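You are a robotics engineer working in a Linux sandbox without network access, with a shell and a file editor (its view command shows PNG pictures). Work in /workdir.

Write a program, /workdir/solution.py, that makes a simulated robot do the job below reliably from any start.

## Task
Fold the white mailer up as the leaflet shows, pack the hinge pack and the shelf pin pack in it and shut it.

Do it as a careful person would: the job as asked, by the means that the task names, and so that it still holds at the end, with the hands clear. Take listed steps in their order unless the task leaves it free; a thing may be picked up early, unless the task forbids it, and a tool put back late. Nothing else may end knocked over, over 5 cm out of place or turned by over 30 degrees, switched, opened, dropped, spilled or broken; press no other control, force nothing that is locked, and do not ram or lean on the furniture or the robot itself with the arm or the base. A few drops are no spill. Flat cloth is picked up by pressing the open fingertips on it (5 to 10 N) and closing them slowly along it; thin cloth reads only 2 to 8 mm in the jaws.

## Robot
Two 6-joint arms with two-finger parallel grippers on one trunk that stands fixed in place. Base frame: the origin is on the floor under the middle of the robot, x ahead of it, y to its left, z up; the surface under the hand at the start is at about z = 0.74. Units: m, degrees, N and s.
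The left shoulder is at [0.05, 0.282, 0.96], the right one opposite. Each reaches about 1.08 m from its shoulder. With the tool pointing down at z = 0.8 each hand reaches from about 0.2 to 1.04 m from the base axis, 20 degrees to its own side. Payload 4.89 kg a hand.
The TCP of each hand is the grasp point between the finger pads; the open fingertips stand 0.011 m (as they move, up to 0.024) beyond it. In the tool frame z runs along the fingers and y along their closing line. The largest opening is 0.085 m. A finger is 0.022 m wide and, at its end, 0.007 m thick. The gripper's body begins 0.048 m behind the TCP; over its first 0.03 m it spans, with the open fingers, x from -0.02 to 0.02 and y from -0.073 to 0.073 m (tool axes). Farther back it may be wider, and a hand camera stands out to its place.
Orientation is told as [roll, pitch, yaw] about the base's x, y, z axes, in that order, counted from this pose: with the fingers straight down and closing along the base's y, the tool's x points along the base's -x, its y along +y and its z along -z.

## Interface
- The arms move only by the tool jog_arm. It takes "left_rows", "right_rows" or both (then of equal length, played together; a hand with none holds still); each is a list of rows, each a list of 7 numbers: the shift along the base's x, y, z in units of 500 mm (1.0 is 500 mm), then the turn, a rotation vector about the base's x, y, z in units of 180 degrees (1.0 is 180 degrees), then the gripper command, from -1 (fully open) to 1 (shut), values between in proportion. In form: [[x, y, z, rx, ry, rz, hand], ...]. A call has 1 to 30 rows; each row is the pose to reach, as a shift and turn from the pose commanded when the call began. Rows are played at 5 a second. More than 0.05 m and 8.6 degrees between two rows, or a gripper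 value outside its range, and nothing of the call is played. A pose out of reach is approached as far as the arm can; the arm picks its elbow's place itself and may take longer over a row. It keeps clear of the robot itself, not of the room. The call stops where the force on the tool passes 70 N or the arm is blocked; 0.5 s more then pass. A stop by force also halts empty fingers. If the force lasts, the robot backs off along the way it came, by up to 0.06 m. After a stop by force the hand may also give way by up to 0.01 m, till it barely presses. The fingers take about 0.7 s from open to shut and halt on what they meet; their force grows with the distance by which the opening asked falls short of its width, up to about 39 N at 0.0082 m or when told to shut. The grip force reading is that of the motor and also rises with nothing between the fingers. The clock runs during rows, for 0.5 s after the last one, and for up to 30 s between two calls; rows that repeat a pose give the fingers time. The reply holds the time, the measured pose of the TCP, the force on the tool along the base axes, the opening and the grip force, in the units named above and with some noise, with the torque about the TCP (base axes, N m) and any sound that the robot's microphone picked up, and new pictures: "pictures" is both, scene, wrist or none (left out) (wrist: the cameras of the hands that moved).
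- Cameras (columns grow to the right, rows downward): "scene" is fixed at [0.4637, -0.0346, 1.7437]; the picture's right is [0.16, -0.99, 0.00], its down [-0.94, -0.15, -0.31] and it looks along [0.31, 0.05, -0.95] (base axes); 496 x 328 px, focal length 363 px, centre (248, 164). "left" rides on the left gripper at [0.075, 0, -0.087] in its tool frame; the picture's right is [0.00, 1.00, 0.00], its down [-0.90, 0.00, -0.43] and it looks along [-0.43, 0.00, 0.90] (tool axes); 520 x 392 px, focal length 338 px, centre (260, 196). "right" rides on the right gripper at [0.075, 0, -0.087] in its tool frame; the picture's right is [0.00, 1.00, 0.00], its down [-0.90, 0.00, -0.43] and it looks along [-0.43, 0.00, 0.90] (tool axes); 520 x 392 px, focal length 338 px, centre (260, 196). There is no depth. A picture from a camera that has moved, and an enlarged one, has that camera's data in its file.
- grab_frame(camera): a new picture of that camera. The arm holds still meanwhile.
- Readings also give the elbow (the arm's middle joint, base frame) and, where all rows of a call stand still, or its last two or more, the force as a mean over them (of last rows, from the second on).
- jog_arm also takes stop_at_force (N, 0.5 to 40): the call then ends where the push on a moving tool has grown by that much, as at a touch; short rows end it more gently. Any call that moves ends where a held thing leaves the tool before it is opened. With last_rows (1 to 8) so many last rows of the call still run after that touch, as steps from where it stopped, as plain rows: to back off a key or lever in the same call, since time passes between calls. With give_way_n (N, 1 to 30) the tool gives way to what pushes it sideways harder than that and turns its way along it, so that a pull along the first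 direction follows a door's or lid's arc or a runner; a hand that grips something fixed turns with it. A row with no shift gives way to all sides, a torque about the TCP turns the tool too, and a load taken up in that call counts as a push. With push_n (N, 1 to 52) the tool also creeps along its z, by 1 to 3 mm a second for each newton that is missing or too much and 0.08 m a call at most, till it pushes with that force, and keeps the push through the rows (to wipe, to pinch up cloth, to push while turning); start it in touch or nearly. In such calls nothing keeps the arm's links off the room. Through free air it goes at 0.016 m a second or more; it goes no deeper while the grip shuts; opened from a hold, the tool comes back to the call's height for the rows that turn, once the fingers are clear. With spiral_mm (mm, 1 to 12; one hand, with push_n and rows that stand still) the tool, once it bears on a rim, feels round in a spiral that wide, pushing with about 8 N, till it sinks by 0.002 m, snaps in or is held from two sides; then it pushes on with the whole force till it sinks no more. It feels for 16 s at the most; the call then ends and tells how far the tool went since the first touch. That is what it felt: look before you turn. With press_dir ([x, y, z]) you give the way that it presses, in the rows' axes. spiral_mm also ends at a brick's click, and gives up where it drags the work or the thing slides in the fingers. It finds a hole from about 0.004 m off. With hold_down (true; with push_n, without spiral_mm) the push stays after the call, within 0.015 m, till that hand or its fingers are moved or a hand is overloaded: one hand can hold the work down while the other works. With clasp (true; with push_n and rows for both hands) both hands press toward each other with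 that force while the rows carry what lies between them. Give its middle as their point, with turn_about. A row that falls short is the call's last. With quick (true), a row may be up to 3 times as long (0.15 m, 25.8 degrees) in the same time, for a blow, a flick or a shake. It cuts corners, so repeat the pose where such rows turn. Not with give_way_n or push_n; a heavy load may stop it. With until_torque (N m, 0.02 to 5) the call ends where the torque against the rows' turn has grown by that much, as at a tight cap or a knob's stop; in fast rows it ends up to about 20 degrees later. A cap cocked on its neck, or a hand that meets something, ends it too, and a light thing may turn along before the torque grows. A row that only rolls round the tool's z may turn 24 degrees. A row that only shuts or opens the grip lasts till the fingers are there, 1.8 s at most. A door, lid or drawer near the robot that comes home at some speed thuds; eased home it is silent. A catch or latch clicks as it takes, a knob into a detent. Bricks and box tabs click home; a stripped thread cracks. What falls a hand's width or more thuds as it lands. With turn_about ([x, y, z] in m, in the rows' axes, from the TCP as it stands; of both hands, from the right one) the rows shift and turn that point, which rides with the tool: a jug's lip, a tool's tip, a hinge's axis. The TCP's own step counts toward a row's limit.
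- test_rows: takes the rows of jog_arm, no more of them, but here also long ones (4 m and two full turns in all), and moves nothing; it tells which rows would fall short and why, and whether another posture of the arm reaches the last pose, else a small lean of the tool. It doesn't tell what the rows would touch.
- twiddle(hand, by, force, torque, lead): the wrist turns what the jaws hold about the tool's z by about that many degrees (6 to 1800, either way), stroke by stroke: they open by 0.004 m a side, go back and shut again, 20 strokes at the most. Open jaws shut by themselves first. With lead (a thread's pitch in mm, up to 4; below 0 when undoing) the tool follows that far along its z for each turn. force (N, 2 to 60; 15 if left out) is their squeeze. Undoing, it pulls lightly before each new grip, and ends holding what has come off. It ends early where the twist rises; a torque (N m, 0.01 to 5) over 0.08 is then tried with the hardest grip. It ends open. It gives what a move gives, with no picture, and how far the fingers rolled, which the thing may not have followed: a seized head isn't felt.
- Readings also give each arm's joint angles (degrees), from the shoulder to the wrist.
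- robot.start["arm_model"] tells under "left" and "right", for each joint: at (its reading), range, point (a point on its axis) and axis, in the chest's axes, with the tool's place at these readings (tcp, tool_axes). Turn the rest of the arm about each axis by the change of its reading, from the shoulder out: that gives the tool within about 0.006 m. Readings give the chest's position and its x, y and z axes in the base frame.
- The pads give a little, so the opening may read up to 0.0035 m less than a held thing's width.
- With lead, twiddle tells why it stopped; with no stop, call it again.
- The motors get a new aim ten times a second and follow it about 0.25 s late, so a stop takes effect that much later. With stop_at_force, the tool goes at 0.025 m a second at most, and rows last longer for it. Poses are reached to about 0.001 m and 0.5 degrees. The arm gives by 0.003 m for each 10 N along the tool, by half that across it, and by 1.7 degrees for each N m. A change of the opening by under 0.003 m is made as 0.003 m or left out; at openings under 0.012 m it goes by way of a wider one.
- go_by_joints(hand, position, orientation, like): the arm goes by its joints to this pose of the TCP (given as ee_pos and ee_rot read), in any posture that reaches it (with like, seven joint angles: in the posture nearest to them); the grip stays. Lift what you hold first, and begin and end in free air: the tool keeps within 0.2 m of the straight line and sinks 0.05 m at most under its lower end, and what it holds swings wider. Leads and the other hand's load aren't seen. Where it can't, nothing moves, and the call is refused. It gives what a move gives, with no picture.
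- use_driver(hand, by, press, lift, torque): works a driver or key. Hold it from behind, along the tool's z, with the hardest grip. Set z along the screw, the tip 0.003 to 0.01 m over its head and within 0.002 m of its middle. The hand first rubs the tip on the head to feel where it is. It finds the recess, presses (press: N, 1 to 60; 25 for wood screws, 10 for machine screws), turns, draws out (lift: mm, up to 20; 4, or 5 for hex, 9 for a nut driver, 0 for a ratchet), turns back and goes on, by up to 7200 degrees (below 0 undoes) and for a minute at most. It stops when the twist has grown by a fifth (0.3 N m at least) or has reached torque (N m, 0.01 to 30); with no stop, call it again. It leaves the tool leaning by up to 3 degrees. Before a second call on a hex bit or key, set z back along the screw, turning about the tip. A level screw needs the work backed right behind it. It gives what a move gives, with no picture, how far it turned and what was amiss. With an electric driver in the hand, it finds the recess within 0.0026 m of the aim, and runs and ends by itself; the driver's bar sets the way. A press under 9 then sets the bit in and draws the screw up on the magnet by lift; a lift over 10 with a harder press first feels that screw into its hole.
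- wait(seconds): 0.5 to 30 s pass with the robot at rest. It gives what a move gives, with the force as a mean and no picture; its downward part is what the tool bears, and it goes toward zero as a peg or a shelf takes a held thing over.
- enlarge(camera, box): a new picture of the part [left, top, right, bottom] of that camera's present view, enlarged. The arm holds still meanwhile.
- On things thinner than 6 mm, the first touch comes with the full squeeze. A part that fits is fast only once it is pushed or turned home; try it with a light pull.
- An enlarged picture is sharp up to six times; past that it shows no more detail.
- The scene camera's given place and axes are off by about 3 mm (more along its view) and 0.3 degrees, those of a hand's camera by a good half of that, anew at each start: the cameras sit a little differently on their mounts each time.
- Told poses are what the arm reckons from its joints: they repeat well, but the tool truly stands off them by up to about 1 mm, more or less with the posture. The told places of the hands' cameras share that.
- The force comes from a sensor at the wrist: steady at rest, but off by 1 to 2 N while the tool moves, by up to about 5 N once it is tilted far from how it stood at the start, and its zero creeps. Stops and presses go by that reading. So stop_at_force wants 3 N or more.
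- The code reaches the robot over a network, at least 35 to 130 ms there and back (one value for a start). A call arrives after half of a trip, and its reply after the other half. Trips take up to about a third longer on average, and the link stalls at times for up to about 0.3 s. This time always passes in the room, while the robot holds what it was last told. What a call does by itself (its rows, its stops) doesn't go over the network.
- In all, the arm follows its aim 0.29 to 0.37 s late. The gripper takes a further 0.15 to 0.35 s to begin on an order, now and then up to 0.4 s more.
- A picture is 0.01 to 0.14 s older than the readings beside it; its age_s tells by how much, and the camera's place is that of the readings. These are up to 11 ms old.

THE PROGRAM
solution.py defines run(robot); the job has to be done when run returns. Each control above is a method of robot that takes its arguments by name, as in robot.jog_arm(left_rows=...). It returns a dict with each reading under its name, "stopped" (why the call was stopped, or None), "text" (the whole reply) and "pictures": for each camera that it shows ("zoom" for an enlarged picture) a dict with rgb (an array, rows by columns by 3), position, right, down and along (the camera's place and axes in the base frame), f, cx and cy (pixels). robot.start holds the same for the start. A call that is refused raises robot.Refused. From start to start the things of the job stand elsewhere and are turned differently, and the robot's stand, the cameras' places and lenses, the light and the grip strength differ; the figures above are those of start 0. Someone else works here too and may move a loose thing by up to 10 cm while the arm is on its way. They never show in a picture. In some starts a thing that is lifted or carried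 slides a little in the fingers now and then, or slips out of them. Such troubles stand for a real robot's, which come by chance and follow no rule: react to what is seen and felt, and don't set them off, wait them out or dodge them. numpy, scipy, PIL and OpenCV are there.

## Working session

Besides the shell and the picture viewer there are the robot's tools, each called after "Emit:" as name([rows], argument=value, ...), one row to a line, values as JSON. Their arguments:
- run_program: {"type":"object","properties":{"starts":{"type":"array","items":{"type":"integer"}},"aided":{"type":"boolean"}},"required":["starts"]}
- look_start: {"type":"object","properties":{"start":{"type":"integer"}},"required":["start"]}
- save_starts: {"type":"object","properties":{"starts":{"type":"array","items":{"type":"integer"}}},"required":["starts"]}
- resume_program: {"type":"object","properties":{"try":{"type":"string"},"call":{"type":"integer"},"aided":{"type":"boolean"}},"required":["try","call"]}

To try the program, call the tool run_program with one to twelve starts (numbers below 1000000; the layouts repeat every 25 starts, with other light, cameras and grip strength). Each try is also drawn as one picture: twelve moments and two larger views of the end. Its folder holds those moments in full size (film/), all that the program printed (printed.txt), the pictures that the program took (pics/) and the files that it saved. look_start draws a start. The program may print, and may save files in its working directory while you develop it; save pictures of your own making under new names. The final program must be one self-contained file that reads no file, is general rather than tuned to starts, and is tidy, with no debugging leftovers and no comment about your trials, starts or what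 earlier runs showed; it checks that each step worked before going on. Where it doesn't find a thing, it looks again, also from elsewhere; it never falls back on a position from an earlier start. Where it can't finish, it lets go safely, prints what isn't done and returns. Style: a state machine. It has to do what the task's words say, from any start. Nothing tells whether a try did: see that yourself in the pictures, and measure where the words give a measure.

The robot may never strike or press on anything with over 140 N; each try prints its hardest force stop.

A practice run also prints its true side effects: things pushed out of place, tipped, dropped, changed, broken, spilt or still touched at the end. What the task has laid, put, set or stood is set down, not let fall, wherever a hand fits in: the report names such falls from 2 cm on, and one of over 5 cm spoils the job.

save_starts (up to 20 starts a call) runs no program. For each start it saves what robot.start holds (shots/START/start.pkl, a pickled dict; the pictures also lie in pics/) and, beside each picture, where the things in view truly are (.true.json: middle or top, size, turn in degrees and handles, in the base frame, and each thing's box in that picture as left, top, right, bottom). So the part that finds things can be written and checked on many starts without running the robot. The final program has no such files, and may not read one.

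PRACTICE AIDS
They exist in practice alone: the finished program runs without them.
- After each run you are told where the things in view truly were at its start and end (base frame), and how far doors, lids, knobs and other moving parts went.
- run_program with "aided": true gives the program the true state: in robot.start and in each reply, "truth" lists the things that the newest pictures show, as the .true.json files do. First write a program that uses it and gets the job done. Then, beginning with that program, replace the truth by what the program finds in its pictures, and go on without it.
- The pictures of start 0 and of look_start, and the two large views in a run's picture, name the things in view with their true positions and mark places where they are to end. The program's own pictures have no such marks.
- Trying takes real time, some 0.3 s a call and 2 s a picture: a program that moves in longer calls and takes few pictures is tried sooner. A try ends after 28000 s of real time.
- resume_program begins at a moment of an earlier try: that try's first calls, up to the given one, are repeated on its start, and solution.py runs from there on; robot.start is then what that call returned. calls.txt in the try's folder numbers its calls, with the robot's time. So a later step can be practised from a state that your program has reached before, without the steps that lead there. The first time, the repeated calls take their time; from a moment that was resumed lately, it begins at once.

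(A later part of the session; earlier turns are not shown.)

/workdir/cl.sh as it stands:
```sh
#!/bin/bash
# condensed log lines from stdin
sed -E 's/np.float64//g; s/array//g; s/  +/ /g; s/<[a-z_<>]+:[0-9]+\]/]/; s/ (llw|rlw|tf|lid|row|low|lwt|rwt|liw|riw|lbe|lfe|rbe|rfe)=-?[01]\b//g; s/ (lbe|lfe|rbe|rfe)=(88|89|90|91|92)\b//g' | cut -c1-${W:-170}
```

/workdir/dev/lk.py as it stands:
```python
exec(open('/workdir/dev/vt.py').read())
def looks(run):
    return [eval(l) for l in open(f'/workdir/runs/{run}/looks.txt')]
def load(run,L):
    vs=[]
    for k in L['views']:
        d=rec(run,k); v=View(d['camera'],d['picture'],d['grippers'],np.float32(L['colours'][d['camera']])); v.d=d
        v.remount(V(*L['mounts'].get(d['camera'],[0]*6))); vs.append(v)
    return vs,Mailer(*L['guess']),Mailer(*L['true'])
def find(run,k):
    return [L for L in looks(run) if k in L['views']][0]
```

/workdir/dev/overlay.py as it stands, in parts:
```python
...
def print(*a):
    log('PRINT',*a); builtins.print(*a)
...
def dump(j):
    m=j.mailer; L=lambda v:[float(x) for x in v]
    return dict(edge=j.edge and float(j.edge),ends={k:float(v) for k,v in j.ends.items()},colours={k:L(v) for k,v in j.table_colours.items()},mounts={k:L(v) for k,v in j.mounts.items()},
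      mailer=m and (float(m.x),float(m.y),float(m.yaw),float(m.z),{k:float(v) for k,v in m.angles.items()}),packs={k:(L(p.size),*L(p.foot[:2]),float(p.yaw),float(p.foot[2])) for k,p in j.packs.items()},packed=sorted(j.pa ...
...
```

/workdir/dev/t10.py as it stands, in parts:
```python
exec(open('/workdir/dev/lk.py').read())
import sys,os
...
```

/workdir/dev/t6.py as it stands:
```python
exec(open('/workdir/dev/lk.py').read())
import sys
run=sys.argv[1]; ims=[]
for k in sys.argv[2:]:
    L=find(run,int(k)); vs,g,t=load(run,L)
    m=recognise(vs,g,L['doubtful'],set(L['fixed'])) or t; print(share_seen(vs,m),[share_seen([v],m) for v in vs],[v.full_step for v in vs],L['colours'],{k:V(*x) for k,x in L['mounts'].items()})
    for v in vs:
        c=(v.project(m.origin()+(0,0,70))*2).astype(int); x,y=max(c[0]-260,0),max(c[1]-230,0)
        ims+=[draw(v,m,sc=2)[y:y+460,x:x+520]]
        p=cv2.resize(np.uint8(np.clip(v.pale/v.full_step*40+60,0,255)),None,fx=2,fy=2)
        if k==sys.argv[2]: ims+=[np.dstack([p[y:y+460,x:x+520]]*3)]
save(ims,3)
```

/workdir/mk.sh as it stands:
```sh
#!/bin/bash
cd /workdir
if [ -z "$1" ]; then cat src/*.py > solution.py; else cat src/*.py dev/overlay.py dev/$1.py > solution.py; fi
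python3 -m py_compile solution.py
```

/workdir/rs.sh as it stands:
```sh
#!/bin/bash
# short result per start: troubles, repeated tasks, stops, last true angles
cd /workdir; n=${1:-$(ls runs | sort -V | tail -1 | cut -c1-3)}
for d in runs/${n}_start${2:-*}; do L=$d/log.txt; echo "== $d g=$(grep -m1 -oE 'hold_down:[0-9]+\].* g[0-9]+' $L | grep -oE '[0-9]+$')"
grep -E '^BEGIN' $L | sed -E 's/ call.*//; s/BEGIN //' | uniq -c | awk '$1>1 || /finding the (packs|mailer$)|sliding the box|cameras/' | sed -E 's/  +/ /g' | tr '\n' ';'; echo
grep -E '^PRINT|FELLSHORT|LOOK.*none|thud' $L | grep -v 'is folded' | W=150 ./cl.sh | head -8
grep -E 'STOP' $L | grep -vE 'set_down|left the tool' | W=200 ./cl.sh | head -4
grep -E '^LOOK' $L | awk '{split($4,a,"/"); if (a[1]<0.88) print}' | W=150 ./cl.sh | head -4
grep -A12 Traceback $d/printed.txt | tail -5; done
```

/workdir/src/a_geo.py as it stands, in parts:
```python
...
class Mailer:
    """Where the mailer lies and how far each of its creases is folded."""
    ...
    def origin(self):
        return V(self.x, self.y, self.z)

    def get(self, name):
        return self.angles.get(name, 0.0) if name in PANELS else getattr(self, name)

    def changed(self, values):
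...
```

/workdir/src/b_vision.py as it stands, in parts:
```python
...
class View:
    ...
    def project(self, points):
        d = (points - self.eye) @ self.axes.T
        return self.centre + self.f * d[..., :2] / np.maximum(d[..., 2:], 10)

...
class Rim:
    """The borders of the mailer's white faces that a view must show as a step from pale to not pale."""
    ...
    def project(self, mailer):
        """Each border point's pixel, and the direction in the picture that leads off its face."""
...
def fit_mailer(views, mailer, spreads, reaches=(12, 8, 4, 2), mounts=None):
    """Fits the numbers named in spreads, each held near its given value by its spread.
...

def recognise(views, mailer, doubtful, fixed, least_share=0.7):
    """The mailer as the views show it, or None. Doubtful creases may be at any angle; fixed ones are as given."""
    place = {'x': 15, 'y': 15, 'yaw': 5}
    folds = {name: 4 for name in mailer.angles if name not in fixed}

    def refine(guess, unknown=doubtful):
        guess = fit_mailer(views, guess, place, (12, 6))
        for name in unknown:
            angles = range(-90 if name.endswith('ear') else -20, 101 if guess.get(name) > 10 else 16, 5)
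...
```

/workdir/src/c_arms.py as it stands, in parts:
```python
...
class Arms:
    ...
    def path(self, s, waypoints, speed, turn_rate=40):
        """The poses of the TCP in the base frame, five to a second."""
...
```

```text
truly, at the end (base frame, m): white mailer middle [0.695, 0.003, 0.741], turned -90.0 degrees; shelf pin pack middle [0.697, -0.024, 0.752], turned 179.0 degrees; white mailer right wall top middle [0.695, -0.092, 0.794], turned to 91.1 degrees (shut 90.0, open 0.0); white mailer lid middle [0.695, 0.003, 0.792], turned to 91.5 degrees (shut 90.0, open 0.0); white mailer right lid wing middle [0.696, -0.082, 0.773], turned to 95.5 degrees (shut 90.0, open 0.0); white mailer right inner wall middle [0.695, -0.088, 0.769], turned to 88.1 degrees (shut 90.0, open 0.0); white mailer right outer wall middle [0.695, -0.095, 0.768], turned to 89.5 degrees (shut 90.0, open 0.0); white mailer left wall top middle [0.694, 0.098, 0.794], turned to 92.2 degrees (shut 90.0, open 0.0); white mailer front wall middle [0.643, 0.003, 0.768], turned to 89.3 degrees (shut 90.0, open 0.0); white mailer tuck flap middle [0.646, 0.003, 0.767], turned to 88.0 degrees (shut 90.0, open 0.0); white mailer left front ear middle [0.665, 0.098, 0.767], turned to 89.4 degrees (shut 90.0, open 0.0); white mailer back wall middle [0.745, 0.003, 0.768], turned to 91.2 degrees (shut 90.0, open 0.0); white mailer left lid wing middle [0.695, 0.088, 0.773], turned to 97.7 degrees (shut 90.0, open 0.0); white mailer left inner wall middle [0.694, 0.095, 0.769], turned to 87.0 degrees (shut 90.0, open 0.0); white mailer left outer wall middle [0.694, 0.102, 0.768], turned to 89.5 degrees (shut 90.0, open 0.0)
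truly, parts that move: white mailer left inner wall turns from 90 (shut) to 0 (open) degrees: 0 at the start, 0 to 109.1 on the way, 87 at the end; white mailer left wall top turns from 90 (shut) to 0 (open) degrees: -0 at the start, -0 to 99.1 on the way, 92.2 at the end; white mailer left front ear turns from 90 (shut) to 0 (open) degrees: -0 at the start, -44.1 to 163.9 on the way, 89.4 at the end; white mailer left outer wall turns from 90 (shut) to 0 (open) degrees: -0 at the start, -0 to 90.5 on the way, 89.5 at the end; white mailer right front ear turns from 90 (shut) to 0 (open) degrees: -0 at the start, -44.1 to 167 on the way, 89.4 at the end; white mailer left back ear turns from 90 (shut) to 0 (open) degrees: 0 at the start, -6.1 to 163.3 on the way, 89.4 at the end; white mailer right inner wall turns from 90 (shut) to 0 (open) degrees: 0 at the start, 0 to 109.2 on the way, 88.1 at the end; white mailer right wall top turns from 90 (shut) to 0 (open) degrees: -0 at the start, -0 to 99.2 on the way, 91.1 at the end
In "pack", the hinge pack is no longer where it was.
The mailer is folded, packed and shut.

start 1014: the program ran to its end; ended at 316 s after 148 calls; force stops 0; side effects: none; picture: runs/069_start1014/film.png
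truly, at the start (base frame, m): white mailer middle [0.871, 0.059, 0.741], turned 116.0 degrees; hinge pack middle [0.863, 0.273, 0.749], turned 118.0 degrees; white mailer inside top [0.868, 0.057, 0.743], turned 116.0 degrees; shelf pin pack middle [0.832, -0.308, 0.749], turned 62.0 degrees; white mailer right inner wall middle [0.79, 0.223, 0.741], turned to 0.0 degrees (shut 90.0, open 0.0); white mailer right wall top middle [0.802, 0.197, 0.741], turned to -0.0 degrees (shut 90.0, open 0.0); white mailer right back ear middle [0.751, 0.13, 0.741], turned to 0.0 degrees (shut 90.0, open 0.0); white mailer right lid wing middle [0.685, 0.085, 0.741], turned to 0.0 degrees (shut 90.0, open 0.0); white mailer right outer wall middle [0.816, 0.171, 0.741], turned to -0.0 degrees (shut 90.0, open 0.0)
truly, at the end (base frame, m): white mailer middle [0.668, -0.003, 0.741], turned -89.0 degrees; hinge pack middle [0.711, 0.385, 0.749], turned 180.0 degrees; white mailer inside top [0.672, -0.003, 0.743], turned -89.0 degrees; shelf pin pack middle [0.707, -0.386, 0.749], turned 0.0 degrees; white mailer right front ear middle [0.609, -0.119, 0.767], turned to -31.7 degrees (shut 90.0, open 0.0); white mailer left front ear middle [0.603, 0.109, 0.767], turned to -31.7 degrees (shut 90.0, open 0.0); white mailer left inner wall middle [0.664, 0.18, 0.742], turned to -0.0 degrees (shut 90.0, open 0.0); white mailer left lid wing middle [0.745, 0.105, 0.841], turned to 0.7 degrees (shut 90.0, open 0.0); white mailer right inner wall middle [0.673, -0.187, 0.742], turned to 0.0 degrees (shut 90.0, open 0.0); white mailer right lid wing middle [0.75, -0.108, 0.841], turned to 0.3 degrees (shut 90.0, open 0.0)
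truly, parts that move: white mailer right inner wall turns from 90 (shut) to 0 (open) degrees: 0 at the start, 0 to 0.1 on the way, 0 at the end; white mailer right wall top turns from 90 (shut) to 0 (open) degrees: -0 at the start, -0 to 0.2 on the way, 0.2 at the end; white mailer right back ear turns from 90 (shut) to 0 (open) degrees: 0 at the start, -6 to 1.4 on the way, -1.1 at the end; white mailer right lid wing turns from 90 (shut) to 0 (open) degrees: 0 at the start, 0 to 1.4 on the way, 0.3 at the end; white mailer right outer wall turns from 90 (shut) to 0 (open) degrees: -0 at the start, -0 to 0.3 on the way, 0.2 at the end; white mailer right front ear turns from 90 (shut) to 0 (open) degrees: -0 at the start, -57.9 to 0.5 on the way, -31.7 at the end; white mailer front wall turns from 90 (shut) to 0 (open) degrees: 0 at the start, -2.1 to 154.5 on the way, 92.4 at the end; white mailer back wall turns from 90 (shut) to 0 (open) degrees: -0 at the start, -0 to 137.5 on the way, 74 at the end
Given up, since raising the front wall did not succeed in 4 tries. Not done: raising the front wall, folding the ears in, locking the side walls, packing the packs, folding the lid's flaps, shutting the lid.

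start 1015: the program ran to its end; ended at 518 s after 251 calls; force stops 0; side effects: none; picture: runs/069_start1015/film.png
truly, at the start (base frame, m): white mailer middle [0.747, 0.05, 0.741], turned -68.0 degrees; hinge pack middle [0.897, 0.259, 0.749], turned 141.0 degrees; white mailer inside top [0.75, 0.052, 0.743], turned -68.0 degrees; shelf pin pack middle [0.906, -0.256, 0.749], turned 106.0 degrees; white mailer left inner wall middle [0.677, 0.221, 0.741], turned to 0.0 degrees (shut 90.0, open 0.0); white mailer left wall top middle [0.688, 0.194, 0.741], turned to -0.0 degrees (shut 90.0, open 0.0); white mailer left outer wall middle [0.699, 0.166, 0.741], turned to -0.0 degrees (shut 90.0, open 0.0); white mailer left back ear middle [0.773, 0.188, 0.741], turned to 0.0 degrees (shut 90.0, open 0.0); white mailer left front ear middle [0.631, 0.13, 0.741], turned to -0.0 degrees (shut 90.0, open 0.0); white mailer left lid wing middle [0.85, 0.207, 0.741], turned to 0.0 degrees (shut 90.0, open 0.0); white mailer back wall middle [0.819, 0.08, 0.741], turned to -0.0 degrees (shut 90.0, open 0.0); white mailer front wall middle [0.675, 0.021, 0.741], turned to 0.0 degrees (shut 90.0, open 0.0); white mailer lid middle [0.89, 0.109, 0.741], turned to -0.0 degrees (shut 90.0, open 0.0); white mailer tuck flap middle [0.957, 0.136, 0.741], turned to -0.0 degrees (shut 90.0, open 0.0)
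truly, at the end (base frame, m): white mailer middle [0.697, 0.004, 0.741], turned -90.0 degrees; hinge pack middle [0.701, 0.034, 0.752], turned 179.0 degrees; white mailer right wall top middle [0.697, -0.091, 0.794], turned to 91.9 degrees (shut 90.0, open 0.0); white mailer lid middle [0.698, 0.004, 0.792], turned to 91.3 degrees (shut 90.0, open 0.0); white mailer right lid wing middle [0.698, -0.081, 0.773], turned to 94.9 degrees (shut 90.0, open 0.0); white mailer right inner wall middle [0.697, -0.087, 0.769], turned to 87.3 degrees (shut 90.0, open 0.0); white mailer right outer wall middle [0.697, -0.094, 0.768], turned to 89.5 degrees (shut 90.0, open 0.0); white mailer left wall top middle [0.698, 0.1, 0.794], turned to 92.7 degrees (shut 90.0, open 0.0); white mailer front wall middle [0.645, 0.004, 0.768], turned to 89.1 degrees (shut 90.0, open 0.0); white mailer tuck flap middle [0.649, 0.004, 0.767], turned to 88.2 degrees (shut 90.0, open 0.0); white mailer left front ear middle [0.668, 0.1, 0.767], turned to 89.4 degrees (shut 90.0, open 0.0); white mailer back wall middle [0.748, 0.004, 0.768], turned to 91.3 degrees (shut 90.0, open 0.0); white mailer left lid wing middle [0.698, 0.089, 0.773], turned to 95.4 degrees (shut 90.0, open 0.0); white mailer left inner wall middle [0.698, 0.096, 0.768], turned to 86.6 degrees (shut 90.0, open 0.0); white mailer left outer wall middle [0.698, 0.103, 0.768], turned to 89.5 degrees (shut 90.0, open 0.0)
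truly, parts that move: white mailer left inner wall turns from 90 (shut) to 0 (open) degrees: 0 at the start, 0 to 108.7 on the way, 86.6 at the end; white mailer left wall top turns from 90 (shut) to 0 (open) degrees: -0 at the start, -0 to 98.6 on the way, 92.7 at the end; white mailer left outer wall turns from 90 (shut) to 0 (open) degrees: -0 at the start, -0 to 90.5 on the way, 89.5 at the end; white mailer left back ear turns from 90 (shut) to 0 (open) degrees: 0 at the start, -6.5 to 162 on the way, 89.4 at the end; white mailer left front ear turns from 90 (shut) to 0 (open) degrees: -0 at the start, -34.4 to 164.5 on the way, 89.4 at the end; white mailer left lid wing turns from 90 (shut) to 0 (open) degrees: 0 at the start, 0 to 163.8 on the way, 95.4 at the end; white mailer back wall turns from 90 (shut) to 0 (open) degrees: -0 at the start, -0.1 to 137.8 on the way, 91.3 at the end; white mailer front wall turns from 90 (shut) to 0 (open) degrees: 0 at the start, -2.3 to 148.3 on the way, 89.1 at the end
The mailer is folded, packed and shut.

start 1016: the program ran to its end; ended at 524 s after 241 calls; force stops 0; side effects: none; picture: runs/069_start1016/film.png
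truly, at the start (base frame, m): white mailer middle [0.727, -0.057, 0.741], turned -160.0 degrees; hinge pack middle [0.839, 0.129, 0.749], turned -156.0 degrees; white mailer inside top [0.728, -0.061, 0.743], turned -160.0 degrees; shelf pin pack middle [0.87, -0.458, 0.749], turned -18.0 degrees; white mailer front wall middle [0.7, 0.016, 0.741], turned to 0.0 degrees (shut 90.0, open 0.0); white mailer right front ear middle [0.591, -0.025, 0.741], turned to -0.0 degrees (shut 90.0, open 0.0); white mailer left front ear middle [0.811, 0.055, 0.741], turned to -0.0 degrees (shut 90.0, open 0.0); white mailer right outer wall middle [0.609, -0.1, 0.741], turned to -0.0 degrees (shut 90.0, open 0.0); white mailer left outer wall middle [0.844, -0.014, 0.741], turned to -0.0 degrees (shut 90.0, open 0.0); white mailer right wall top middle [0.581, -0.11, 0.741], turned to -0.0 degrees (shut 90.0, open 0.0); white mailer left wall top middle [0.873, -0.004, 0.741], turned to -0.0 degrees (shut 90.0, open 0.0); white mailer right inner wall middle [0.554, -0.12, 0.741], turned to -0.0 degrees (shut 90.0, open 0.0); white mailer back wall middle [0.754, -0.131, 0.741], turned to -0.0 degrees (shut 90.0, open 0.0); white mailer left inner wall middle [0.9, 0.006, 0.741], turned to -0.0 degrees (shut 90.0, open 0.0); white mailer right back ear middle [0.643, -0.169, 0.741], turned to 0.0 degrees (shut 90.0, open 0.0); white mailer left back ear middle [0.863, -0.089, 0.741], turned to 0.0 degrees (shut 90.0, open 0.0)
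truly, at the end (base frame, m): white mailer middle [0.641, 0.0, 0.741], turned -93.0 degrees; shelf pin pack middle [0.644, -0.03, 0.752], turned -3.0 degrees; white mailer right wall top middle [0.637, -0.095, 0.794], turned to 91.9 degrees (shut 90.0, open 0.0); white mailer lid middle [0.642, 0.0, 0.792], turned to 91.2 degrees (shut 90.0, open 0.0); white mailer right lid wing middle [0.638, -0.086, 0.773], turned to 94.4 degrees (shut 90.0, open 0.0); white mailer right inner wall middle [0.637, -0.091, 0.769], turned to 87.3 degrees (shut 90.0, open 0.0); white mailer right outer wall middle [0.637, -0.099, 0.768], turned to 89.5 degrees (shut 90.0, open 0.0); white mailer left wall top middle [0.646, 0.095, 0.794], turned to 92.9 degrees (shut 90.0, open 0.0); white mailer front wall middle [0.59, 0.002, 0.768], turned to 89.0 degrees (shut 90.0, open 0.0); white mailer tuck flap middle [0.593, 0.002, 0.767], turned to 88.3 degrees (shut 90.0, open 0.0); white mailer left front ear middle [0.617, 0.096, 0.767], turned to 89.4 degrees (shut 90.0, open 0.0); white mailer back wall middle [0.692, -0.003, 0.768], turned to 91.4 degrees (shut 90.0, open 0.0); white mailer left lid wing middle [0.646, 0.085, 0.773], turned to 95.7 degrees (shut 90.0, open 0.0); white mailer left inner wall middle [0.646, 0.091, 0.768], turned to 86.3 degrees (shut 90.0, open 0.0); white mailer left outer wall middle [0.646, 0.098, 0.768], turned to 89.5 degrees (shut 90.0, open 0.0)
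truly, parts that move: white mailer front wall turns from 90 (shut) to 0 (open) degrees: 0 at the start, -2.3 to 147.4 on the way, 89 at the end; white mailer right front ear turns from 90 (shut) to 0 (open) degrees: -0 at the start, -30 to 167.7 on the way, 89.4 at the end; white mailer left front ear turns from 90 (shut) to 0 (open) degrees: -0 at the start, -30 to 164.7 on the way, 89.4 at the end; white mailer right outer wall turns from 90 (shut) to 0 (open) degrees: -0 at the start, -0 to 90.5 on the way, 89.5 at the end; white mailer left outer wall turns from 90 (shut) to 0 (open) degrees: -0 at the start, -0 to 90.5 on the way, 89.5 at the end; white mailer right wall top turns from 90 (shut) to 0 (open) degrees: -0 at the start, -0 to 98.7 on the way, 91.9 at the end; white mailer left wall top turns from 90 (shut) to 0 (open) degrees: -0 at the start, -0 to 98.8 on the way, 92.9 at the end; white mailer right inner wall turns from 90 (shut) to 0 (open) degrees: -0 at the start, -0 to 109.3 on the way, 87.3 at the end
The mailer is folded, packed and shut.

start 1017: the program ran to its end; ended at 512 s after 253 calls; force stops 0; side effects: none; picture: runs/069_start1017/film.png
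truly, at the start (base frame, m): white mailer middle [0.797, 0.054, 0.741], turned -101.0 degrees; hinge pack middle [0.812, 0.342, 0.749], turned 94.0 degrees; white mailer inside top [0.801, 0.053, 0.743], turned -101.0 degrees; shelf pin pack middle [0.936, -0.173, 0.749], turned -116.0 degrees; white mailer left front ear middle [0.744, 0.184, 0.741], turned to -0.0 degrees (shut 90.0, open 0.0); white mailer left inner wall middle [0.832, 0.235, 0.741], turned to 0.0 degrees (shut 90.0, open 0.0); white mailer left wall top middle [0.826, 0.206, 0.741], turned to -0.0 degrees (shut 90.0, open 0.0); white mailer left outer wall middle [0.821, 0.177, 0.741], turned to -0.0 degrees (shut 90.0, open 0.0); white mailer front wall middle [0.721, 0.069, 0.741], turned to 0.0 degrees (shut 90.0, open 0.0); white mailer right front ear middle [0.7, -0.046, 0.741], turned to -0.0 degrees (shut 90.0, open 0.0); white mailer right inner wall middle [0.762, -0.126, 0.741], turned to 0.0 degrees (shut 90.0, open 0.0); white mailer right wall top middle [0.768, -0.098, 0.741], turned to -0.0 degrees (shut 90.0, open 0.0); white mailer left back ear middle [0.894, 0.155, 0.741], turned to 0.0 degrees (shut 90.0, open 0.0); white mailer right outer wall middle [0.773, -0.069, 0.741], turned to -0.0 degrees (shut 90.0, open 0.0); white mailer back wall middle [0.874, 0.039, 0.741], turned to -0.0 degrees (shut 90.0, open 0.0); white mailer right back ear middle [0.85, -0.075, 0.741], turned to 0.0 degrees (shut 90.0, open 0.0)
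truly, at the end (base frame, m): white mailer middle [0.74, -0.006, 0.741], turned -88.0 degrees; white mailer right wall top middle [0.744, -0.101, 0.794], turned to 92.0 degrees (shut 90.0, open 0.0); white mailer lid middle [0.741, -0.006, 0.792], turned to 91.5 degrees (shut 90.0, open 0.0); white mailer right lid wing middle [0.744, -0.092, 0.773], turned to 94.5 degrees (shut 90.0, open 0.0); white mailer right inner wall middle [0.744, -0.098, 0.769], turned to 87.2 degrees (shut 90.0, open 0.0); white mailer right outer wall middle [0.744, -0.105, 0.768], turned to 89.5 degrees (shut 90.0, open 0.0); white mailer left wall top middle [0.736, 0.089, 0.794], turned to 92.6 degrees (shut 90.0, open 0.0); white mailer front wall middle [0.688, -0.008, 0.768], turned to 89.3 degrees (shut 90.0, open 0.0); white mailer tuck flap middle [0.691, -0.008, 0.767], turned to 88.0 degrees (shut 90.0, open 0.0); white mailer left front ear middle [0.707, 0.088, 0.767], turned to 89.4 degrees (shut 90.0, open 0.0); white mailer back wall middle [0.791, -0.004, 0.768], turned to 91.2 degrees (shut 90.0, open 0.0); white mailer left lid wing middle [0.737, 0.079, 0.773], turned to 96.1 degrees (shut 90.0, open 0.0); white mailer left inner wall middle [0.737, 0.085, 0.769], turned to 86.6 degrees (shut 90.0, open 0.0); white mailer left outer wall middle [0.736, 0.092, 0.768], turned to 89.5 degrees (shut 90.0, open 0.0)
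truly, parts that move: white mailer left front ear turns from 90 (shut) to 0 (open) degrees: -0 at the start, -27.9 to 164.5 on the way, 89.4 at the end; white mailer left inner wall turns from 90 (shut) to 0 (open) degrees: 0 at the start, 0 to 108.5 on the way, 86.6 at the end; white mailer left wall top turns from 90 (shut) to 0 (open) degrees: -0 at the start, -0 to 98.8 on the way, 92.6 at the end; white mailer left outer wall turns from 90 (shut) to 0 (open) degrees: -0 at the start, -0 to 90.5 on the way, 89.5 at the end; white mailer front wall turns from 90 (shut) to 0 (open) degrees: 0 at the start, -2.3 to 146.9 on the way, 89.3 at the end; white mailer right front ear turns from 90 (shut) to 0 (open) degrees: -0 at the start, -27.9 to 166.2 on the way, 89.4 at the end; white mailer right inner wall turns from 90 (shut) to 0 (open) degrees: 0 at the start, 0 to 108.9 on the way, 87.2 at the end; white mailer right wall top turns from 90 (shut) to 0 (open) degrees: -0 at the start, -0 to 98 on the way, 92 at the end
The mailer is folded, packed and shut.
```

```bash
cd /workdir && ./mk.sh vis
```

```text
(no output)
```

Emit:
run_program(starts=[1014,1008], aided=true)

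```text
start 1014: the program ran to its end; ended at 686 s after 291 calls; force stops 0; side effects: none; picture: runs/070_start1014/film.png
truly, at the start (base frame, m): white mailer middle [0.871, 0.059, 0.741], turned 116.0 degrees; hinge pack middle [0.863, 0.273, 0.749], turned 118.0 degrees; white mailer inside top [0.868, 0.057, 0.743], turned 116.0 degrees; shelf pin pack middle [0.832, -0.308, 0.749], turned 62.0 degrees; white mailer right inner wall middle [0.79, 0.223, 0.741], turned to 0.0 degrees (shut 90.0, open 0.0); white mailer right wall top middle [0.802, 0.197, 0.741], turned to -0.0 degrees (shut 90.0, open 0.0); white mailer right back ear middle [0.751, 0.13, 0.741], turned to 0.0 degrees (shut 90.0, open 0.0); white mailer right lid wing middle [0.685, 0.085, 0.741], turned to 0.0 degrees (shut 90.0, open 0.0); white mailer right outer wall middle [0.816, 0.171, 0.741], turned to -0.0 degrees (shut 90.0, open 0.0)
truly, at the end (base frame, m): white mailer middle [0.687, -0.002, 0.741], turned -92.0 degrees; white mailer right wall top middle [0.683, -0.097, 0.795], turned to 89.8 degrees (shut 90.0, open 0.0); white mailer lid middle [0.688, -0.002, 0.792], turned to 91.4 degrees (shut 90.0, open 0.0); white mailer right lid wing middle [0.684, -0.087, 0.773], turned to 94.2 degrees (shut 90.0, open 0.0); white mailer right inner wall middle [0.683, -0.093, 0.769], turned to 89.5 degrees (shut 90.0, open 0.0); white mailer right outer wall middle [0.683, -0.1, 0.768], turned to 89.5 degrees (shut 90.0, open 0.0); white mailer left wall top middle [0.691, 0.093, 0.794], turned to 93.3 degrees (shut 90.0, open 0.0); white mailer front wall middle [0.636, 0.0, 0.768], turned to 89.2 degrees (shut 90.0, open 0.0); white mailer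 tuck flap middle [0.639, 0.0, 0.767], turned to 88.1 degrees (shut 90.0, open 0.0); white mailer left front ear middle [0.662, 0.094, 0.767], turned to 89.4 degrees (shut 90.0, open 0.0); white mailer back wall middle [0.738, -0.004, 0.768], turned to 91.2 degrees (shut 90.0, open 0.0); white mailer left lid wing middle [0.692, 0.083, 0.773], turned to 95.1 degrees (shut 90.0, open 0.0); white mailer left inner wall middle [0.691, 0.089, 0.768], turned to 86.0 degrees (shut 90.0, open 0.0); white mailer left outer wall middle [0.692, 0.097, 0.768], turned to 89.5 degrees (shut 90.0, open 0.0)
truly, parts that move: white mailer right inner wall turns from 90 (shut) to 0 (open) degrees: 0 at the start, 0 to 109.3 on the way, 89.5 at the end; white mailer right wall top turns from 90 (shut) to 0 (open) degrees: -0 at the start, -0 to 98.8 on the way, 89.8 at the end; white mailer right back ear turns from 90 (shut) to 0 (open) degrees: 0 at the start, -6.5 to 162.5 on the way, 89.4 at the end; white mailer right lid wing turns from 90 (shut) to 0 (open) degrees: 0 at the start, 0 to 162.7 on the way, 94.2 at the end; white mailer right outer wall turns from 90 (shut) to 0 (open) degrees: -0 at the start, -0.1 to 90.5 on the way, 89.5 at the end; white mailer right front ear turns from 90 (shut) to 0 (open) degrees: -0 at the start, -55.2 to 163.6 on the way, 89.4 at the end; white mailer front wall turns from 90 (shut) to 0 (open) degrees: 0 at the start, -2.2 to 153.8 on the way, 89.2 at the end; white mailer back wall turns from 90 (shut) to 0 (open) degrees: -0 at the start, -0 to 137.8 on the way, 91.2 at the end
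The mailer is folded, packed and shut.

start 1008: the program ran to its end; ended at 512 s after 232 calls; force stops 0; side effects: none; picture: runs/070_start1008/film.png
truly, at the start (base frame, m): white mailer middle [0.732, -0.091, 0.741], turned -68.0 degrees; hinge pack middle [0.882, 0.115, 0.749], turned -54.0 degrees; white mailer inside top [0.736, -0.09, 0.743], turned -68.0 degrees; shelf pin pack middle [0.764, -0.37, 0.749], turned 83.0 degrees; white mailer left inner wall middle [0.664, 0.08, 0.741], turned to 0.0 degrees (shut 90.0, open 0.0); white mailer left wall top middle [0.675, 0.053, 0.741], turned to -0.0 degrees (shut 90.0, open 0.0); white mailer left outer wall middle [0.686, 0.025, 0.741], turned to -0.0 degrees (shut 90.0, open 0.0); white mailer left back ear middle [0.76, 0.046, 0.741], turned to 0.0 degrees (shut 90.0, open 0.0); white mailer left front ear middle [0.618, -0.01, 0.741], turned to -0.0 degrees (shut 90.0, open 0.0); white mailer right front ear middle [0.704, -0.228, 0.741], turned to -0.0 degrees (shut 90.0, open 0.0); white mailer left lid wing middle [0.837, 0.065, 0.741], turned to 0.0 degrees (shut 90.0, open 0.0); white mailer front wall middle [0.66, -0.12, 0.741], turned to 0.0 degrees (shut 90.0, open 0.0); white mailer right wall top middle [0.789, -0.235, 0.741], turned to -0.0 degrees (shut 90.0, open 0.0); white mailer right outer wall middle [0.778, -0.207, 0.741], turned to -0.0 degrees (shut 90.0, open 0.0); white mailer right inner wall middle [0.8, -0.262, 0.741], turned to 0.0 degrees (shut 90.0, open 0.0); white mailer back wall middle [0.805, -0.062, 0.741], turned to -0.0 degrees (shut 90.0, open 0.0)
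truly, at the end (base frame, m): white mailer middle [0.643, 0.007, 0.741], turned -92.0 degrees; white mailer right wall top middle [0.64, -0.088, 0.794], turned to 92.3 degrees (shut 90.0, open 0.0); white mailer lid middle [0.643, 0.007, 0.792], turned to 91.2 degrees (shut 90.0, open 0.0); white mailer right lid wing middle [0.641, -0.079, 0.773], turned to 95.0 degrees (shut 90.0, open 0.0); white mailer right inner wall middle [0.64, -0.085, 0.769], turned to 86.9 degrees (shut 90.0, open 0.0); white mailer right outer wall middle [0.64, -0.092, 0.768], turned to 89.5 degrees (shut 90.0, open 0.0); white mailer left wall top middle [0.646, 0.102, 0.794], turned to 92.7 degrees (shut 90.0, open 0.0); white mailer front wall middle [0.591, 0.008, 0.768], turned to 89.0 degrees (shut 90.0, open 0.0); white mailer tuck flap middle [0.594, 0.008, 0.767], turned to 88.3 degrees (shut 90.0, open 0.0); white mailer left front ear middle [0.616, 0.103, 0.767], turned to 89.4 degrees (shut 90.0, open 0.0); white mailer back wall middle [0.694, 0.005, 0.768], turned to 91.4 degrees (shut 90.0, open 0.0); white mailer left lid wing middle [0.646, 0.092, 0.773], turned to 95.4 degrees (shut 90.0, open 0.0); white mailer left inner wall middle [0.646, 0.098, 0.768], turned to 86.5 degrees (shut 90.0, open 0.0); white mailer left outer wall middle [0.646, 0.105, 0.768], turned to 89.5 degrees (shut 90.0, open 0.0)
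truly, parts that move: white mailer left inner wall turns from 90 (shut) to 0 (open) degrees: 0 at the start, 0 to 109.2 on the way, 86.5 at the end; white mailer left wall top turns from 90 (shut) to 0 (open) degrees: -0 at the start, -0 to 98.4 on the way, 92.7 at the end; white mailer left outer wall turns from 90 (shut) to 0 (open) degrees: -0 at the start, -0 to 90.5 on the way, 89.5 at the end; white mailer left back ear turns from 90 (shut) to 0 (open) degrees: 0 at the start, -7.3 to 162.5 on the way, 89.4 at the end; white mailer left front ear turns from 90 (shut) to 0 (open) degrees: -0 at the start, -41.2 to 164.7 on the way, 89.4 at the end; white mailer right front ear turns from 90 (shut) to 0 (open) degrees: -0 at the start, -41.2 to 164.7 on the way, 89.4 at the end; white mailer left lid wing turns from 90 (shut) to 0 (open) degrees: 0 at the start, 0 to 163.3 on the way, 95.4 at the end; white mailer front wall turns from 90 (shut) to 0 (open) degrees: 0 at the start, -2.1 to 150 on the way, 89 at the end
The mailer is folded, packed and shut.
```

```bash
cd /workdir && ./rs.sh 070; grep -E '^LOOK' runs/070_start1014/log.txt | tail -n +8 | cut -c1-160
```

```text
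== runs/070_start1008 g=
 3 sliding the blank to the edge;
LOOK [35, 36] 0.85/555 err [-0.5 2.8 -0.8] guess [-1.2 1.7 -0.7] riw=90/87 rlw=95/95 
== runs/070_start1014 g=
 8 sliding the blank to the edge; 2 raising the front wall;
LOOK [32, 33] 0.87/430 err [-0.1 0.5 0.2] guess [-2.7 2. 1.7] fw=52/86 lfe=-9/-13 rfe=-9/-13 
LOOK [34, 35] 0.80/643 err [0. 1.3 0.2] guess [-0.1 2.5 0.2] fw=91/91 lfe=-28/-29 rfe=-27/-29 
LOOK [36, 37] 0.76/623 err [0.3 1.1 0.1] guess [0.5 1.3 0.2]/91/91 
LOOK [38, 39] 0.79/624 err [ 0.4 0.9 -0.3] guess [-0.5 2.1 0.1]/92/90 
LOOK [24] 0.98/198 err [ 0.5 -3.2  0.5] guess [ 5.5 -7.   1. ] 
LOOK [26] 0.98/197 err [ 0.2 -3.4  0. ] guess [-3.5 -2.   0. ] 
LOOK [30, 31] 0.98/460 err [ 0.3  1.  -0.3] guess [ 1.3 -0.3 -1.1] bw=79/79 
LOOK [32, 33] 0.87/430 err [-0.1  0.5  0.2] guess [-2.7  2.   1.7] fw=52/86 lfe=-9/-13 rfe=-9/-13 
LOOK [34, 35] 0.80/643 err [0.  1.3 0.2] guess [-0.1  2.5  0.2] fw=91/91 lfe=-28/-29 rfe=-27/-29 
LOOK [36, 37] 0.76/623 err [0.3 1.1 0.1] guess [0.5 1.3 0.2] rfe=90/91 rbe=90/91 
LOOK [38, 39] 0.79/624 err [ 0.4  0.9 -0.3] guess [-0.5  2.1  0.1] lfe=90/92 lbe=90/90 
LOOK [40, 41] 0.75/547 err [-0.4 -0.  -0.2] guess [-5.6  0.9 -0.3] bw=89/89 fw=90/90 lfe=80/89 row=89/90 low=88/88 lwt=90/94 
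LOOK [44, 45] 0.73/536 err [-0.3  2.  -0.6] guess [-1.4  1.  -0.2] lwt=90/94 
LOOK [48, 49] 0.72/540 err [-0.3  2.3 -0.6] guess [-0.3  2.  -0.6] lwt=90/94 
LOOK [50, 51] 0.74/548 err [-0.3  1.7 -0.8] guess [-0.5  2.3 -0.6] lwt=90/94 rlw=95/95 
LOOK [52, 53] 0.75/558 err [-0.5  0.4 -0.1] guess [-0.5  1.7  0.2] lwt=90/93 llw=96/95 
LOOK [54, 55] 0.75/603 err [-0.2 -0.3 -0.3] guess [ 0.5  0.4 -0.1] lwt=90/93 tf=66/62 
LOOK [56, 57] 0.73/480 err [ 0.3  2.5 -0.6] guess [12.8 -0.3 -0.3] lid=91/91 lwt=90/93 tf=88/88 
```

```bash
cd /workdir && python3 dev/t6.py 070_start1014 32 48
```

```text
0.87047493 [np.float32(0.9364259), np.float32(0.8229903)] [np.float32(34.85754), np.float32(23.39842)] {'scene': [162.40625, 132.1787109375, 93.4560546875], 'left': [176.625, 116.42578125, 70.99609375], 'right': [152.904296875, 120.70849609375, 82.0]} {'left': array([ 1.3, -0.3, -0.2,  0.1, -0.2, -0.2]), 'right': array([-1. , -1.9,  3.7,  0.1,  0.2, -0. ])}
0.7229706 [np.float32(0.61251295), np.float32(0.8455095)] [np.float32(34.85754), np.float32(23.39842)] {'scene': [162.40625, 132.1787109375, 93.4560546875], 'left': [176.625, 116.42578125, 70.99609375], 'right': [152.904296875, 120.70849609375, 82.0]} {'left': array([ 1.3, -0.3, -0.2,  0.1, -0.2, -0.2]), 'right': array([-1. , -1.9,  3.7,  0.1,  0.2, -0. ])}
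```

View /workdir/pics/m.png

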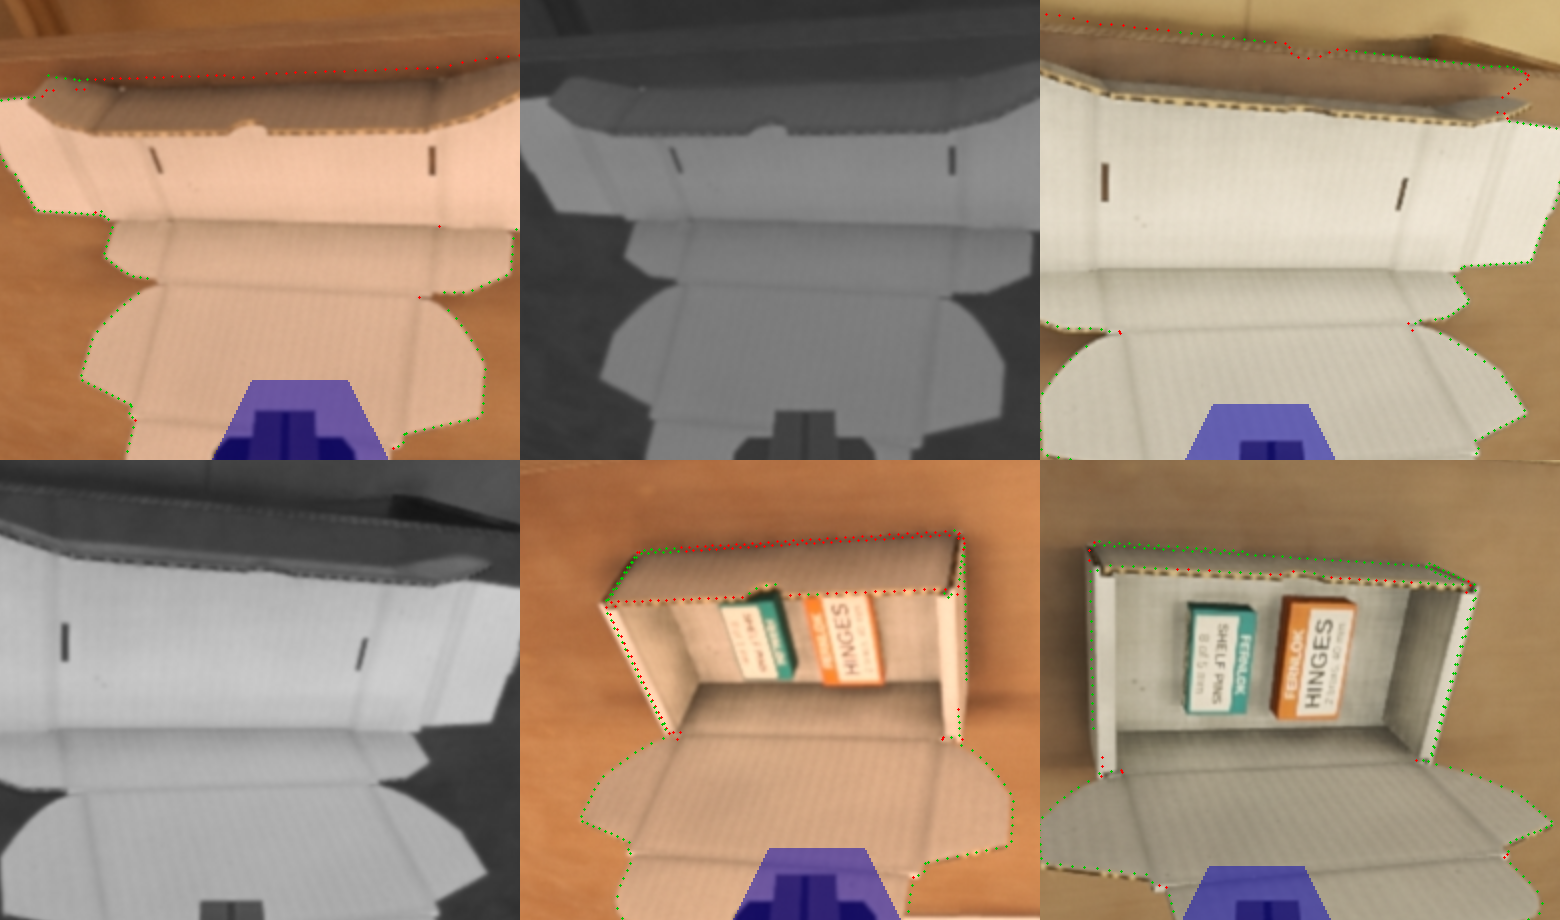

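```bash
cd /workdir && cat > dev/b0.py <<'EOF'
# builds the benchmark: for each look the true fit and wrong hypotheses, as pixels and directions
exec(open('/workdir/dev/lk.py').read())
import sys,os
from multiprocessing import Pool
def geo(v,m):
    r=Rim(v,m); p,a=r.project(m); return p.astype('f4'),a.astype('f4'),r.facing
def one(a):
    run,L=a; vs,g,t=load(run,L)
    t=Mailer(t.x,t.y,t.yaw,t.z,{k:(t.get(k) if k in L['fresh'] and k not in L['fixed'] else g.get(k)) for k in g.angles})
    if '' not in L['fresh']: return None
    m=fit_mailer(vs,t,{'x':15,'y':15,'yaw':5,**{k:2 for k in t.angles if k not in L['fixed']}},(4,2))
    H=[('true',0,[geo(v,m) for v in vs])]
    for k in L['doubtful']:
        if k not in L['fresh'] or k in L['fixed']: continue
        T=t.get(k)
        for an in range(-90 if k.endswith('ear') else -20,101,10):
            if abs(an-T)>24: H.append((k,an,[geo(v,m.changed({k:an})) for v in vs]))
    return dict(run=run,views=L['views'],H=H,true=t.angles,rgb=[v.rgb.astype('u1') for v in vs],hidden=[v.hidden.astype('u1') for v in vs],tc=[v.table_colour for v in vs],px=[v.f/np.linalg.norm(v.eye-m.origin()) for v in vs])
jobs=[(os.path.basename(r),L) for p in sys.argv[1:] for r in sorted(glob.glob('/workdir/runs/'+p+'_*')) if os.path.exists(r+'/looks.txt') for L in looks(os.path.basename(r)) if L['mounts'] and L['guess'][4]]
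with Pool(2) as p: R=[r for r in p.map(one,jobs) if r]
pickle.dump(R,open('/tmp/bench.pkl','wb')); print(len(R))
EOF
time python3 dev/b0.py 059 062 064 065 066 067 068 070; ls -la /tmp/bench.pkl; free -g | head -2
python3 - <<'EOF'
import pickle,numpy as np,cv2
R=pickle.load(open('/tmp/bench.pkl','rb')); seen=set(); out=[]
for r in R:
    if r['run'] in seen or r['true'].get('front wall',0)<50: continue
    seen.add(r['run'])
    for rgb,h,tc in zip(r['rgb'],r['hidden'],r['tc']):
        rgb=rgb.astype('f4'); pale=rgb[...,2]-tc[2]/tc[0]*rgb[...,0]
        out.append((np.percentile(pale[h==0],95),0.33*(tc[0]-tc[2]),tc[2],tc[0]))
o=np.array(out); np.set_printoptions(precision=2,suppress=True)
print('level/full',np.percentile(o[:,0]/o[:,1],[0,10,50,90,100])); print('level/blue',np.percentile(o[:,0]/o[:,2],[0,10,50,90,100])); print('level',np.percentile(o[:,0],[0,10,50,90,100]))
EOF
```

```text
422
-rw-r--r-- 1 agent agent 754747124 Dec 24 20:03 /tmp/bench.pkl
               total        used        free      shared  buff/cache   available
Mem:               3           0           1           0           1           3
level/full [1.91 3.23 3.95 4.95 6.89]
level/blue [0.66 0.78 0.97 1.18 1.41]
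level [ 61.18  74.83  82.72  95.38 102.42]
real	1m6.402s
user	2m4.427s
sys	0m3.333s
```

```bash
cd /workdir && cat > dev/b1.py <<'EOF'
import pickle,numpy as np,cv2,sys
from scipy.spatial.distance import cdist
from multiprocessing import Pool
np.set_printoptions(precision=2,suppress=True,linewidth=200)
R=pickle.load(open('/tmp/bench.pkl','rb'))
def sample(im,p,o=0.):
    return cv2.remap(im,p.astype('f4').reshape(-1,p.shape[-2],2),None,cv2.INTER_LINEAR,borderValue=(o,)*3).reshape(p.shape[:-1])
def prep(rgb,h,tc,var):
    rgb=rgb.astype('f4'); raw=rgb[...,2]-tc[2]/tc[0]*rgb[...,0]
    pale=cv2.GaussianBlur(raw,(0,0),var.get('s',0.7))
    if 'c' in var:
        red=cv2.GaussianBlur(rgb[...,0],(0,0),var.get('rs',0.7)); pale=pale/(red+var['c']*tc[0])
    if 'k' in var: full=np.percentile(pale[h==0],95)/var['k']
    else: full=max(12,.33*(tc[0]-tc[2]))
    return (pale/full).astype('f4'),h.astype('f4')
def match(img,hid,pixels,across,reach,var):
    if not len(pixels): return pixels,np.zeros(0)
    w=var.get('w',3)
    offsets=np.arange(-reach-.5-w/2,reach+.6+w/2,.5)
    lines=pixels[:,None]+offsets[:,None]*across[:,None]; aside=across[:,None,::-1]*(1,-1)
    prof=np.mean([sample(img,lines+k*aside) for k in (-2,-1,0,1,2)],0)
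    step=(prof[:,:-2*w]-prof[:,2*w:])*(sample(hid,lines[:,w:-w],1.)<.1)
    b,h,a,offsets=step[:,:-2],step[:,1:-1],step[:,2:],offsets[w+1:-w-1]
    peaks=np.where((h>=b)&(h>a),np.clip(h,0,1),0)
    best=np.arange(len(step)),np.argmax(peaks*(1-.5*abs(offsets)/reach),1)
    return pixels+offsets[best[1]][:,None]*across,np.clip(peaks[best]*2-.3,0,1)
def one(a):
    i,var=a; r=R[i]; P=[prep(*x,var) for x in zip(r['rgb'],r['hidden'],r['tc'])]; S=[]
    for k,an,G in r['H']:
        e=n=0; fs=[]
        for (img,hid),(p,ac,f),px in zip(P,G,r['px']):
            q,st=match(img,hid,p,ac,var.get('r',2),var); w=1/(cdist(q,q)<3*px).sum(1); e+=w.sum(); n+=w@st; fs.append(st[f])
        S.append((k,an,e,n,np.concatenate(fs).mean()))
    return S
def evaluate(var):
    with Pool(2) as p: A=p.map(one,[(i,var) for i in range(len(R))],chunksize=8)
    sh=np.array([S[0][4] for S in A]); print(var,'share',np.percentile(sh,[0,2,10,50]))
    for th in (0.6,0.5,0.7):
        out={}
        for r,S in zip(R,A):
            for k in {s[0] for s in S[1:]}:
                m=min((S[0][3]-th*S[0][2])-(s[3]-th*s[2]) for s in S[1:] if s[0]==k)
                c=k.replace('left ','').replace('right ','')+('+' if r['true'][k]>72 else '-')
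                if k.endswith('ear') and r['true'][k]<72: c='ear-'
                if k=='tuck flap' and r['true'].get('lid',0)>80: continue
                if k.endswith('wall') and sum(n.endswith('outer wall') for n in r['true'])>0 and not 'outer' in k: c='wall+'
                out.setdefault(c,[]).append(m)
        print('  ',th,' '.join(f"{c.replace(' ','')}:{np.min(v):.0f}/{np.percentile(v,10):.0f}" for c,v in sorted(out.items())))
for v in sys.argv[1:]: evaluate(eval(f'dict({v})'))
EOF
time python3 dev/b1.py "" "k=4" "k=5" "k=6" "k=4,c=0.3" "k=5,c=0.3" "k=5,w=4"
```

```text
{} share [0.73 0.76 0.89 0.94]
   0.6 backear+:11/13 backwall+:129/133 ear-:7/14 frontear+:0/4 frontwall+:24/49 lidwing+:21/28 lid+:24/42 lid-:87/89 outerwall+:61/65 tuckflap-:29/34 wall+:46/78
   0.5 backear+:12/13 backwall+:131/134 ear-:6/14 frontear+:0/4 frontwall+:30/53 lidwing+:23/29 lid+:28/44 lid-:90/92 outerwall+:54/59 tuckflap-:29/35 wall+:52/83
   0.7 backear+:10/12 backwall+:127/131 ear-:6/14 frontear+:-0/3 frontwall+:17/46 lidwing+:20/26 lid+:21/38 lid-:84/86 outerwall+:68/70 tuckflap-:29/34 wall+:41/74
{'k': 4} share [0.82 0.87 0.9  0.95]
   0.6 backear+:11/13 backwall+:129/133 ear-:9/15 frontear+:1/4 frontwall+:34/54 lidwing+:19/28 lid+:29/43 lid-:87/89 outerwall+:61/64 tuckflap-:28/34 wall+:69/88
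   0.5 backear+:12/14 backwall+:131/134 ear-:9/14 frontear+:1/4 frontwall+:36/57 lidwing+:20/29 lid+:32/44 lid-:90/92 outerwall+:54/59 tuckflap-:29/36 wall+:75/93
   0.7 backear+:10/13 backwall+:127/131 ear-:9/15 frontear+:1/4 frontwall+:33/53 lidwing+:17/26 lid+:25/40 lid-:84/86 outerwall+:68/70 tuckflap-:28/34 wall+:64/83
{'k': 5} share [0.82 0.89 0.91 0.95]
   0.6 backear+:11/13 backwall+:129/132 ear-:10/15 frontear+:1/4 frontwall+:38/66 lidwing+:21/28 lid+:30/44 lid-:86/89 outerwall+:61/64 tuckflap-:27/35 wall+:77/88
   0.5 backear+:11/14 backwall+:131/133 ear-:9/15 frontear+:2/5 frontwall+:42/69 lidwing+:23/29 lid+:34/44 lid-:89/91 outerwall+:54/58 tuckflap-:28/36 wall+:82/93
   0.7 backear+:10/12 backwall+:127/130 ear-:9/16 frontear+:1/4 frontwall+:34/64 lidwing+:19/26 lid+:25/44 lid-:83/86 outerwall+:67/70 tuckflap-:27/34 wall+:72/82
{'k': 6} share [0.82 0.89 0.92 0.95]
   0.6 backear+:10/13 backwall+:128/131 ear-:10/16 frontear+:1/5 frontwall+:38/71 lidwing+:23/28 lid+:30/44 lid-:86/88 outerwall+:60/63 tuckflap-:26/34 wall+:80/88
   0.5 backear+:10/13 backwall+:130/133 ear-:10/15 frontear+:2/5 frontwall+:42/75 lidwing+:25/30 lid+:34/44 lid-:89/91 outerwall+:54/57 tuckflap-:27/36 wall+:85/92
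   0.7 backear+:10/12 backwall+:127/129 ear-:9/16 frontear+:1/5 frontwall+:34/69 lidwing+:21/26 lid+:25/44 lid-:83/85 outerwall+:67/69 tuckflap-:26/33 wall+:75/84
{'k': 4, 'c': 0.3} share [0.78 0.86 0.9  0.94]
   0.6 backear+:12/15 backwall+:129/133 ear-:11/16 frontear+:2/6 frontwall+:54/77 lidwing+:20/27 lid+:22/40 lid-:89/90 outerwall+:61/64 tuckflap-:27/33 wall+:86/89
   0.5 backear+:12/16 backwall+:131/135 ear-:11/16 frontear+:2/6 frontwall+:58/80 lidwing+:22/29 lid+:26/41 lid-:91/92 outerwall+:53/58 tuckflap-:27/33 wall+:91/93
   0.7 backear+:11/14 backwall+:128/132 ear-:10/17 frontear+:2/6 frontwall+:50/73 lidwing+:18/25 lid+:19/39 lid-:87/88 outerwall+:68/70 tuckflap-:27/32 wall+:81/84
{'k': 5, 'c': 0.3} share [0.79 0.86 0.9  0.94]
   0.6 backear+:12/15 backwall+:129/133 ear-:11/17 frontear+:3/6 frontwall+:54/77 lidwing+:20/27 lid+:22/40 lid-:88/90 outerwall+:60/63 tuckflap-:26/33 wall+:86/88
   0.5 backear+:13/16 backwall+:131/134 ear-:11/16 frontear+:3/7 frontwall+:58/81 lidwing+:22/28 lid+:26/40 lid-:90/91 outerwall+:53/57 tuckflap-:26/33 wall+:91/93
   0.7 backear+:11/14 backwall+:127/131 ear-:10/17 frontear+:2/6 frontwall+:50/73 lidwing+:18/25 lid+:18/39 lid-:86/87 outerwall+:67/68 tuckflap-:26/32 wall+:81/84
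{'k': 5, 'w': 4} share [0.81 0.88 0.89 0.92]
   0.6 backear+:12/13 backwall+:125/131 ear-:9/15 frontear+:-1/1 frontwall+:45/67 lidwing+:17/27 lid+:29/43 lid-:86/88 outerwall+:56/57 tuckflap-:25/30 wall+:82/87
   0.5 backear+:13/14 backwall+:127/133 ear-:9/15 frontear+:-1/2 frontwall+:49/70 lidwing+:19/28 lid+:34/43 lid-:89/91 outerwall+:49/52 tuckflap-:25/30 wall+:87/91
   0.7 backear+:11/13 backwall+:123/129 ear-:8/16 frontear+:-1/1 frontwall+:41/65 lidwing+:15/25 lid+:25/43 lid-:83/86 outerwall+:62/63 tuckflap-:25/31 wall+:77/82
real	0m31.901s
user	1m1.472s
sys	0m0.845s
```

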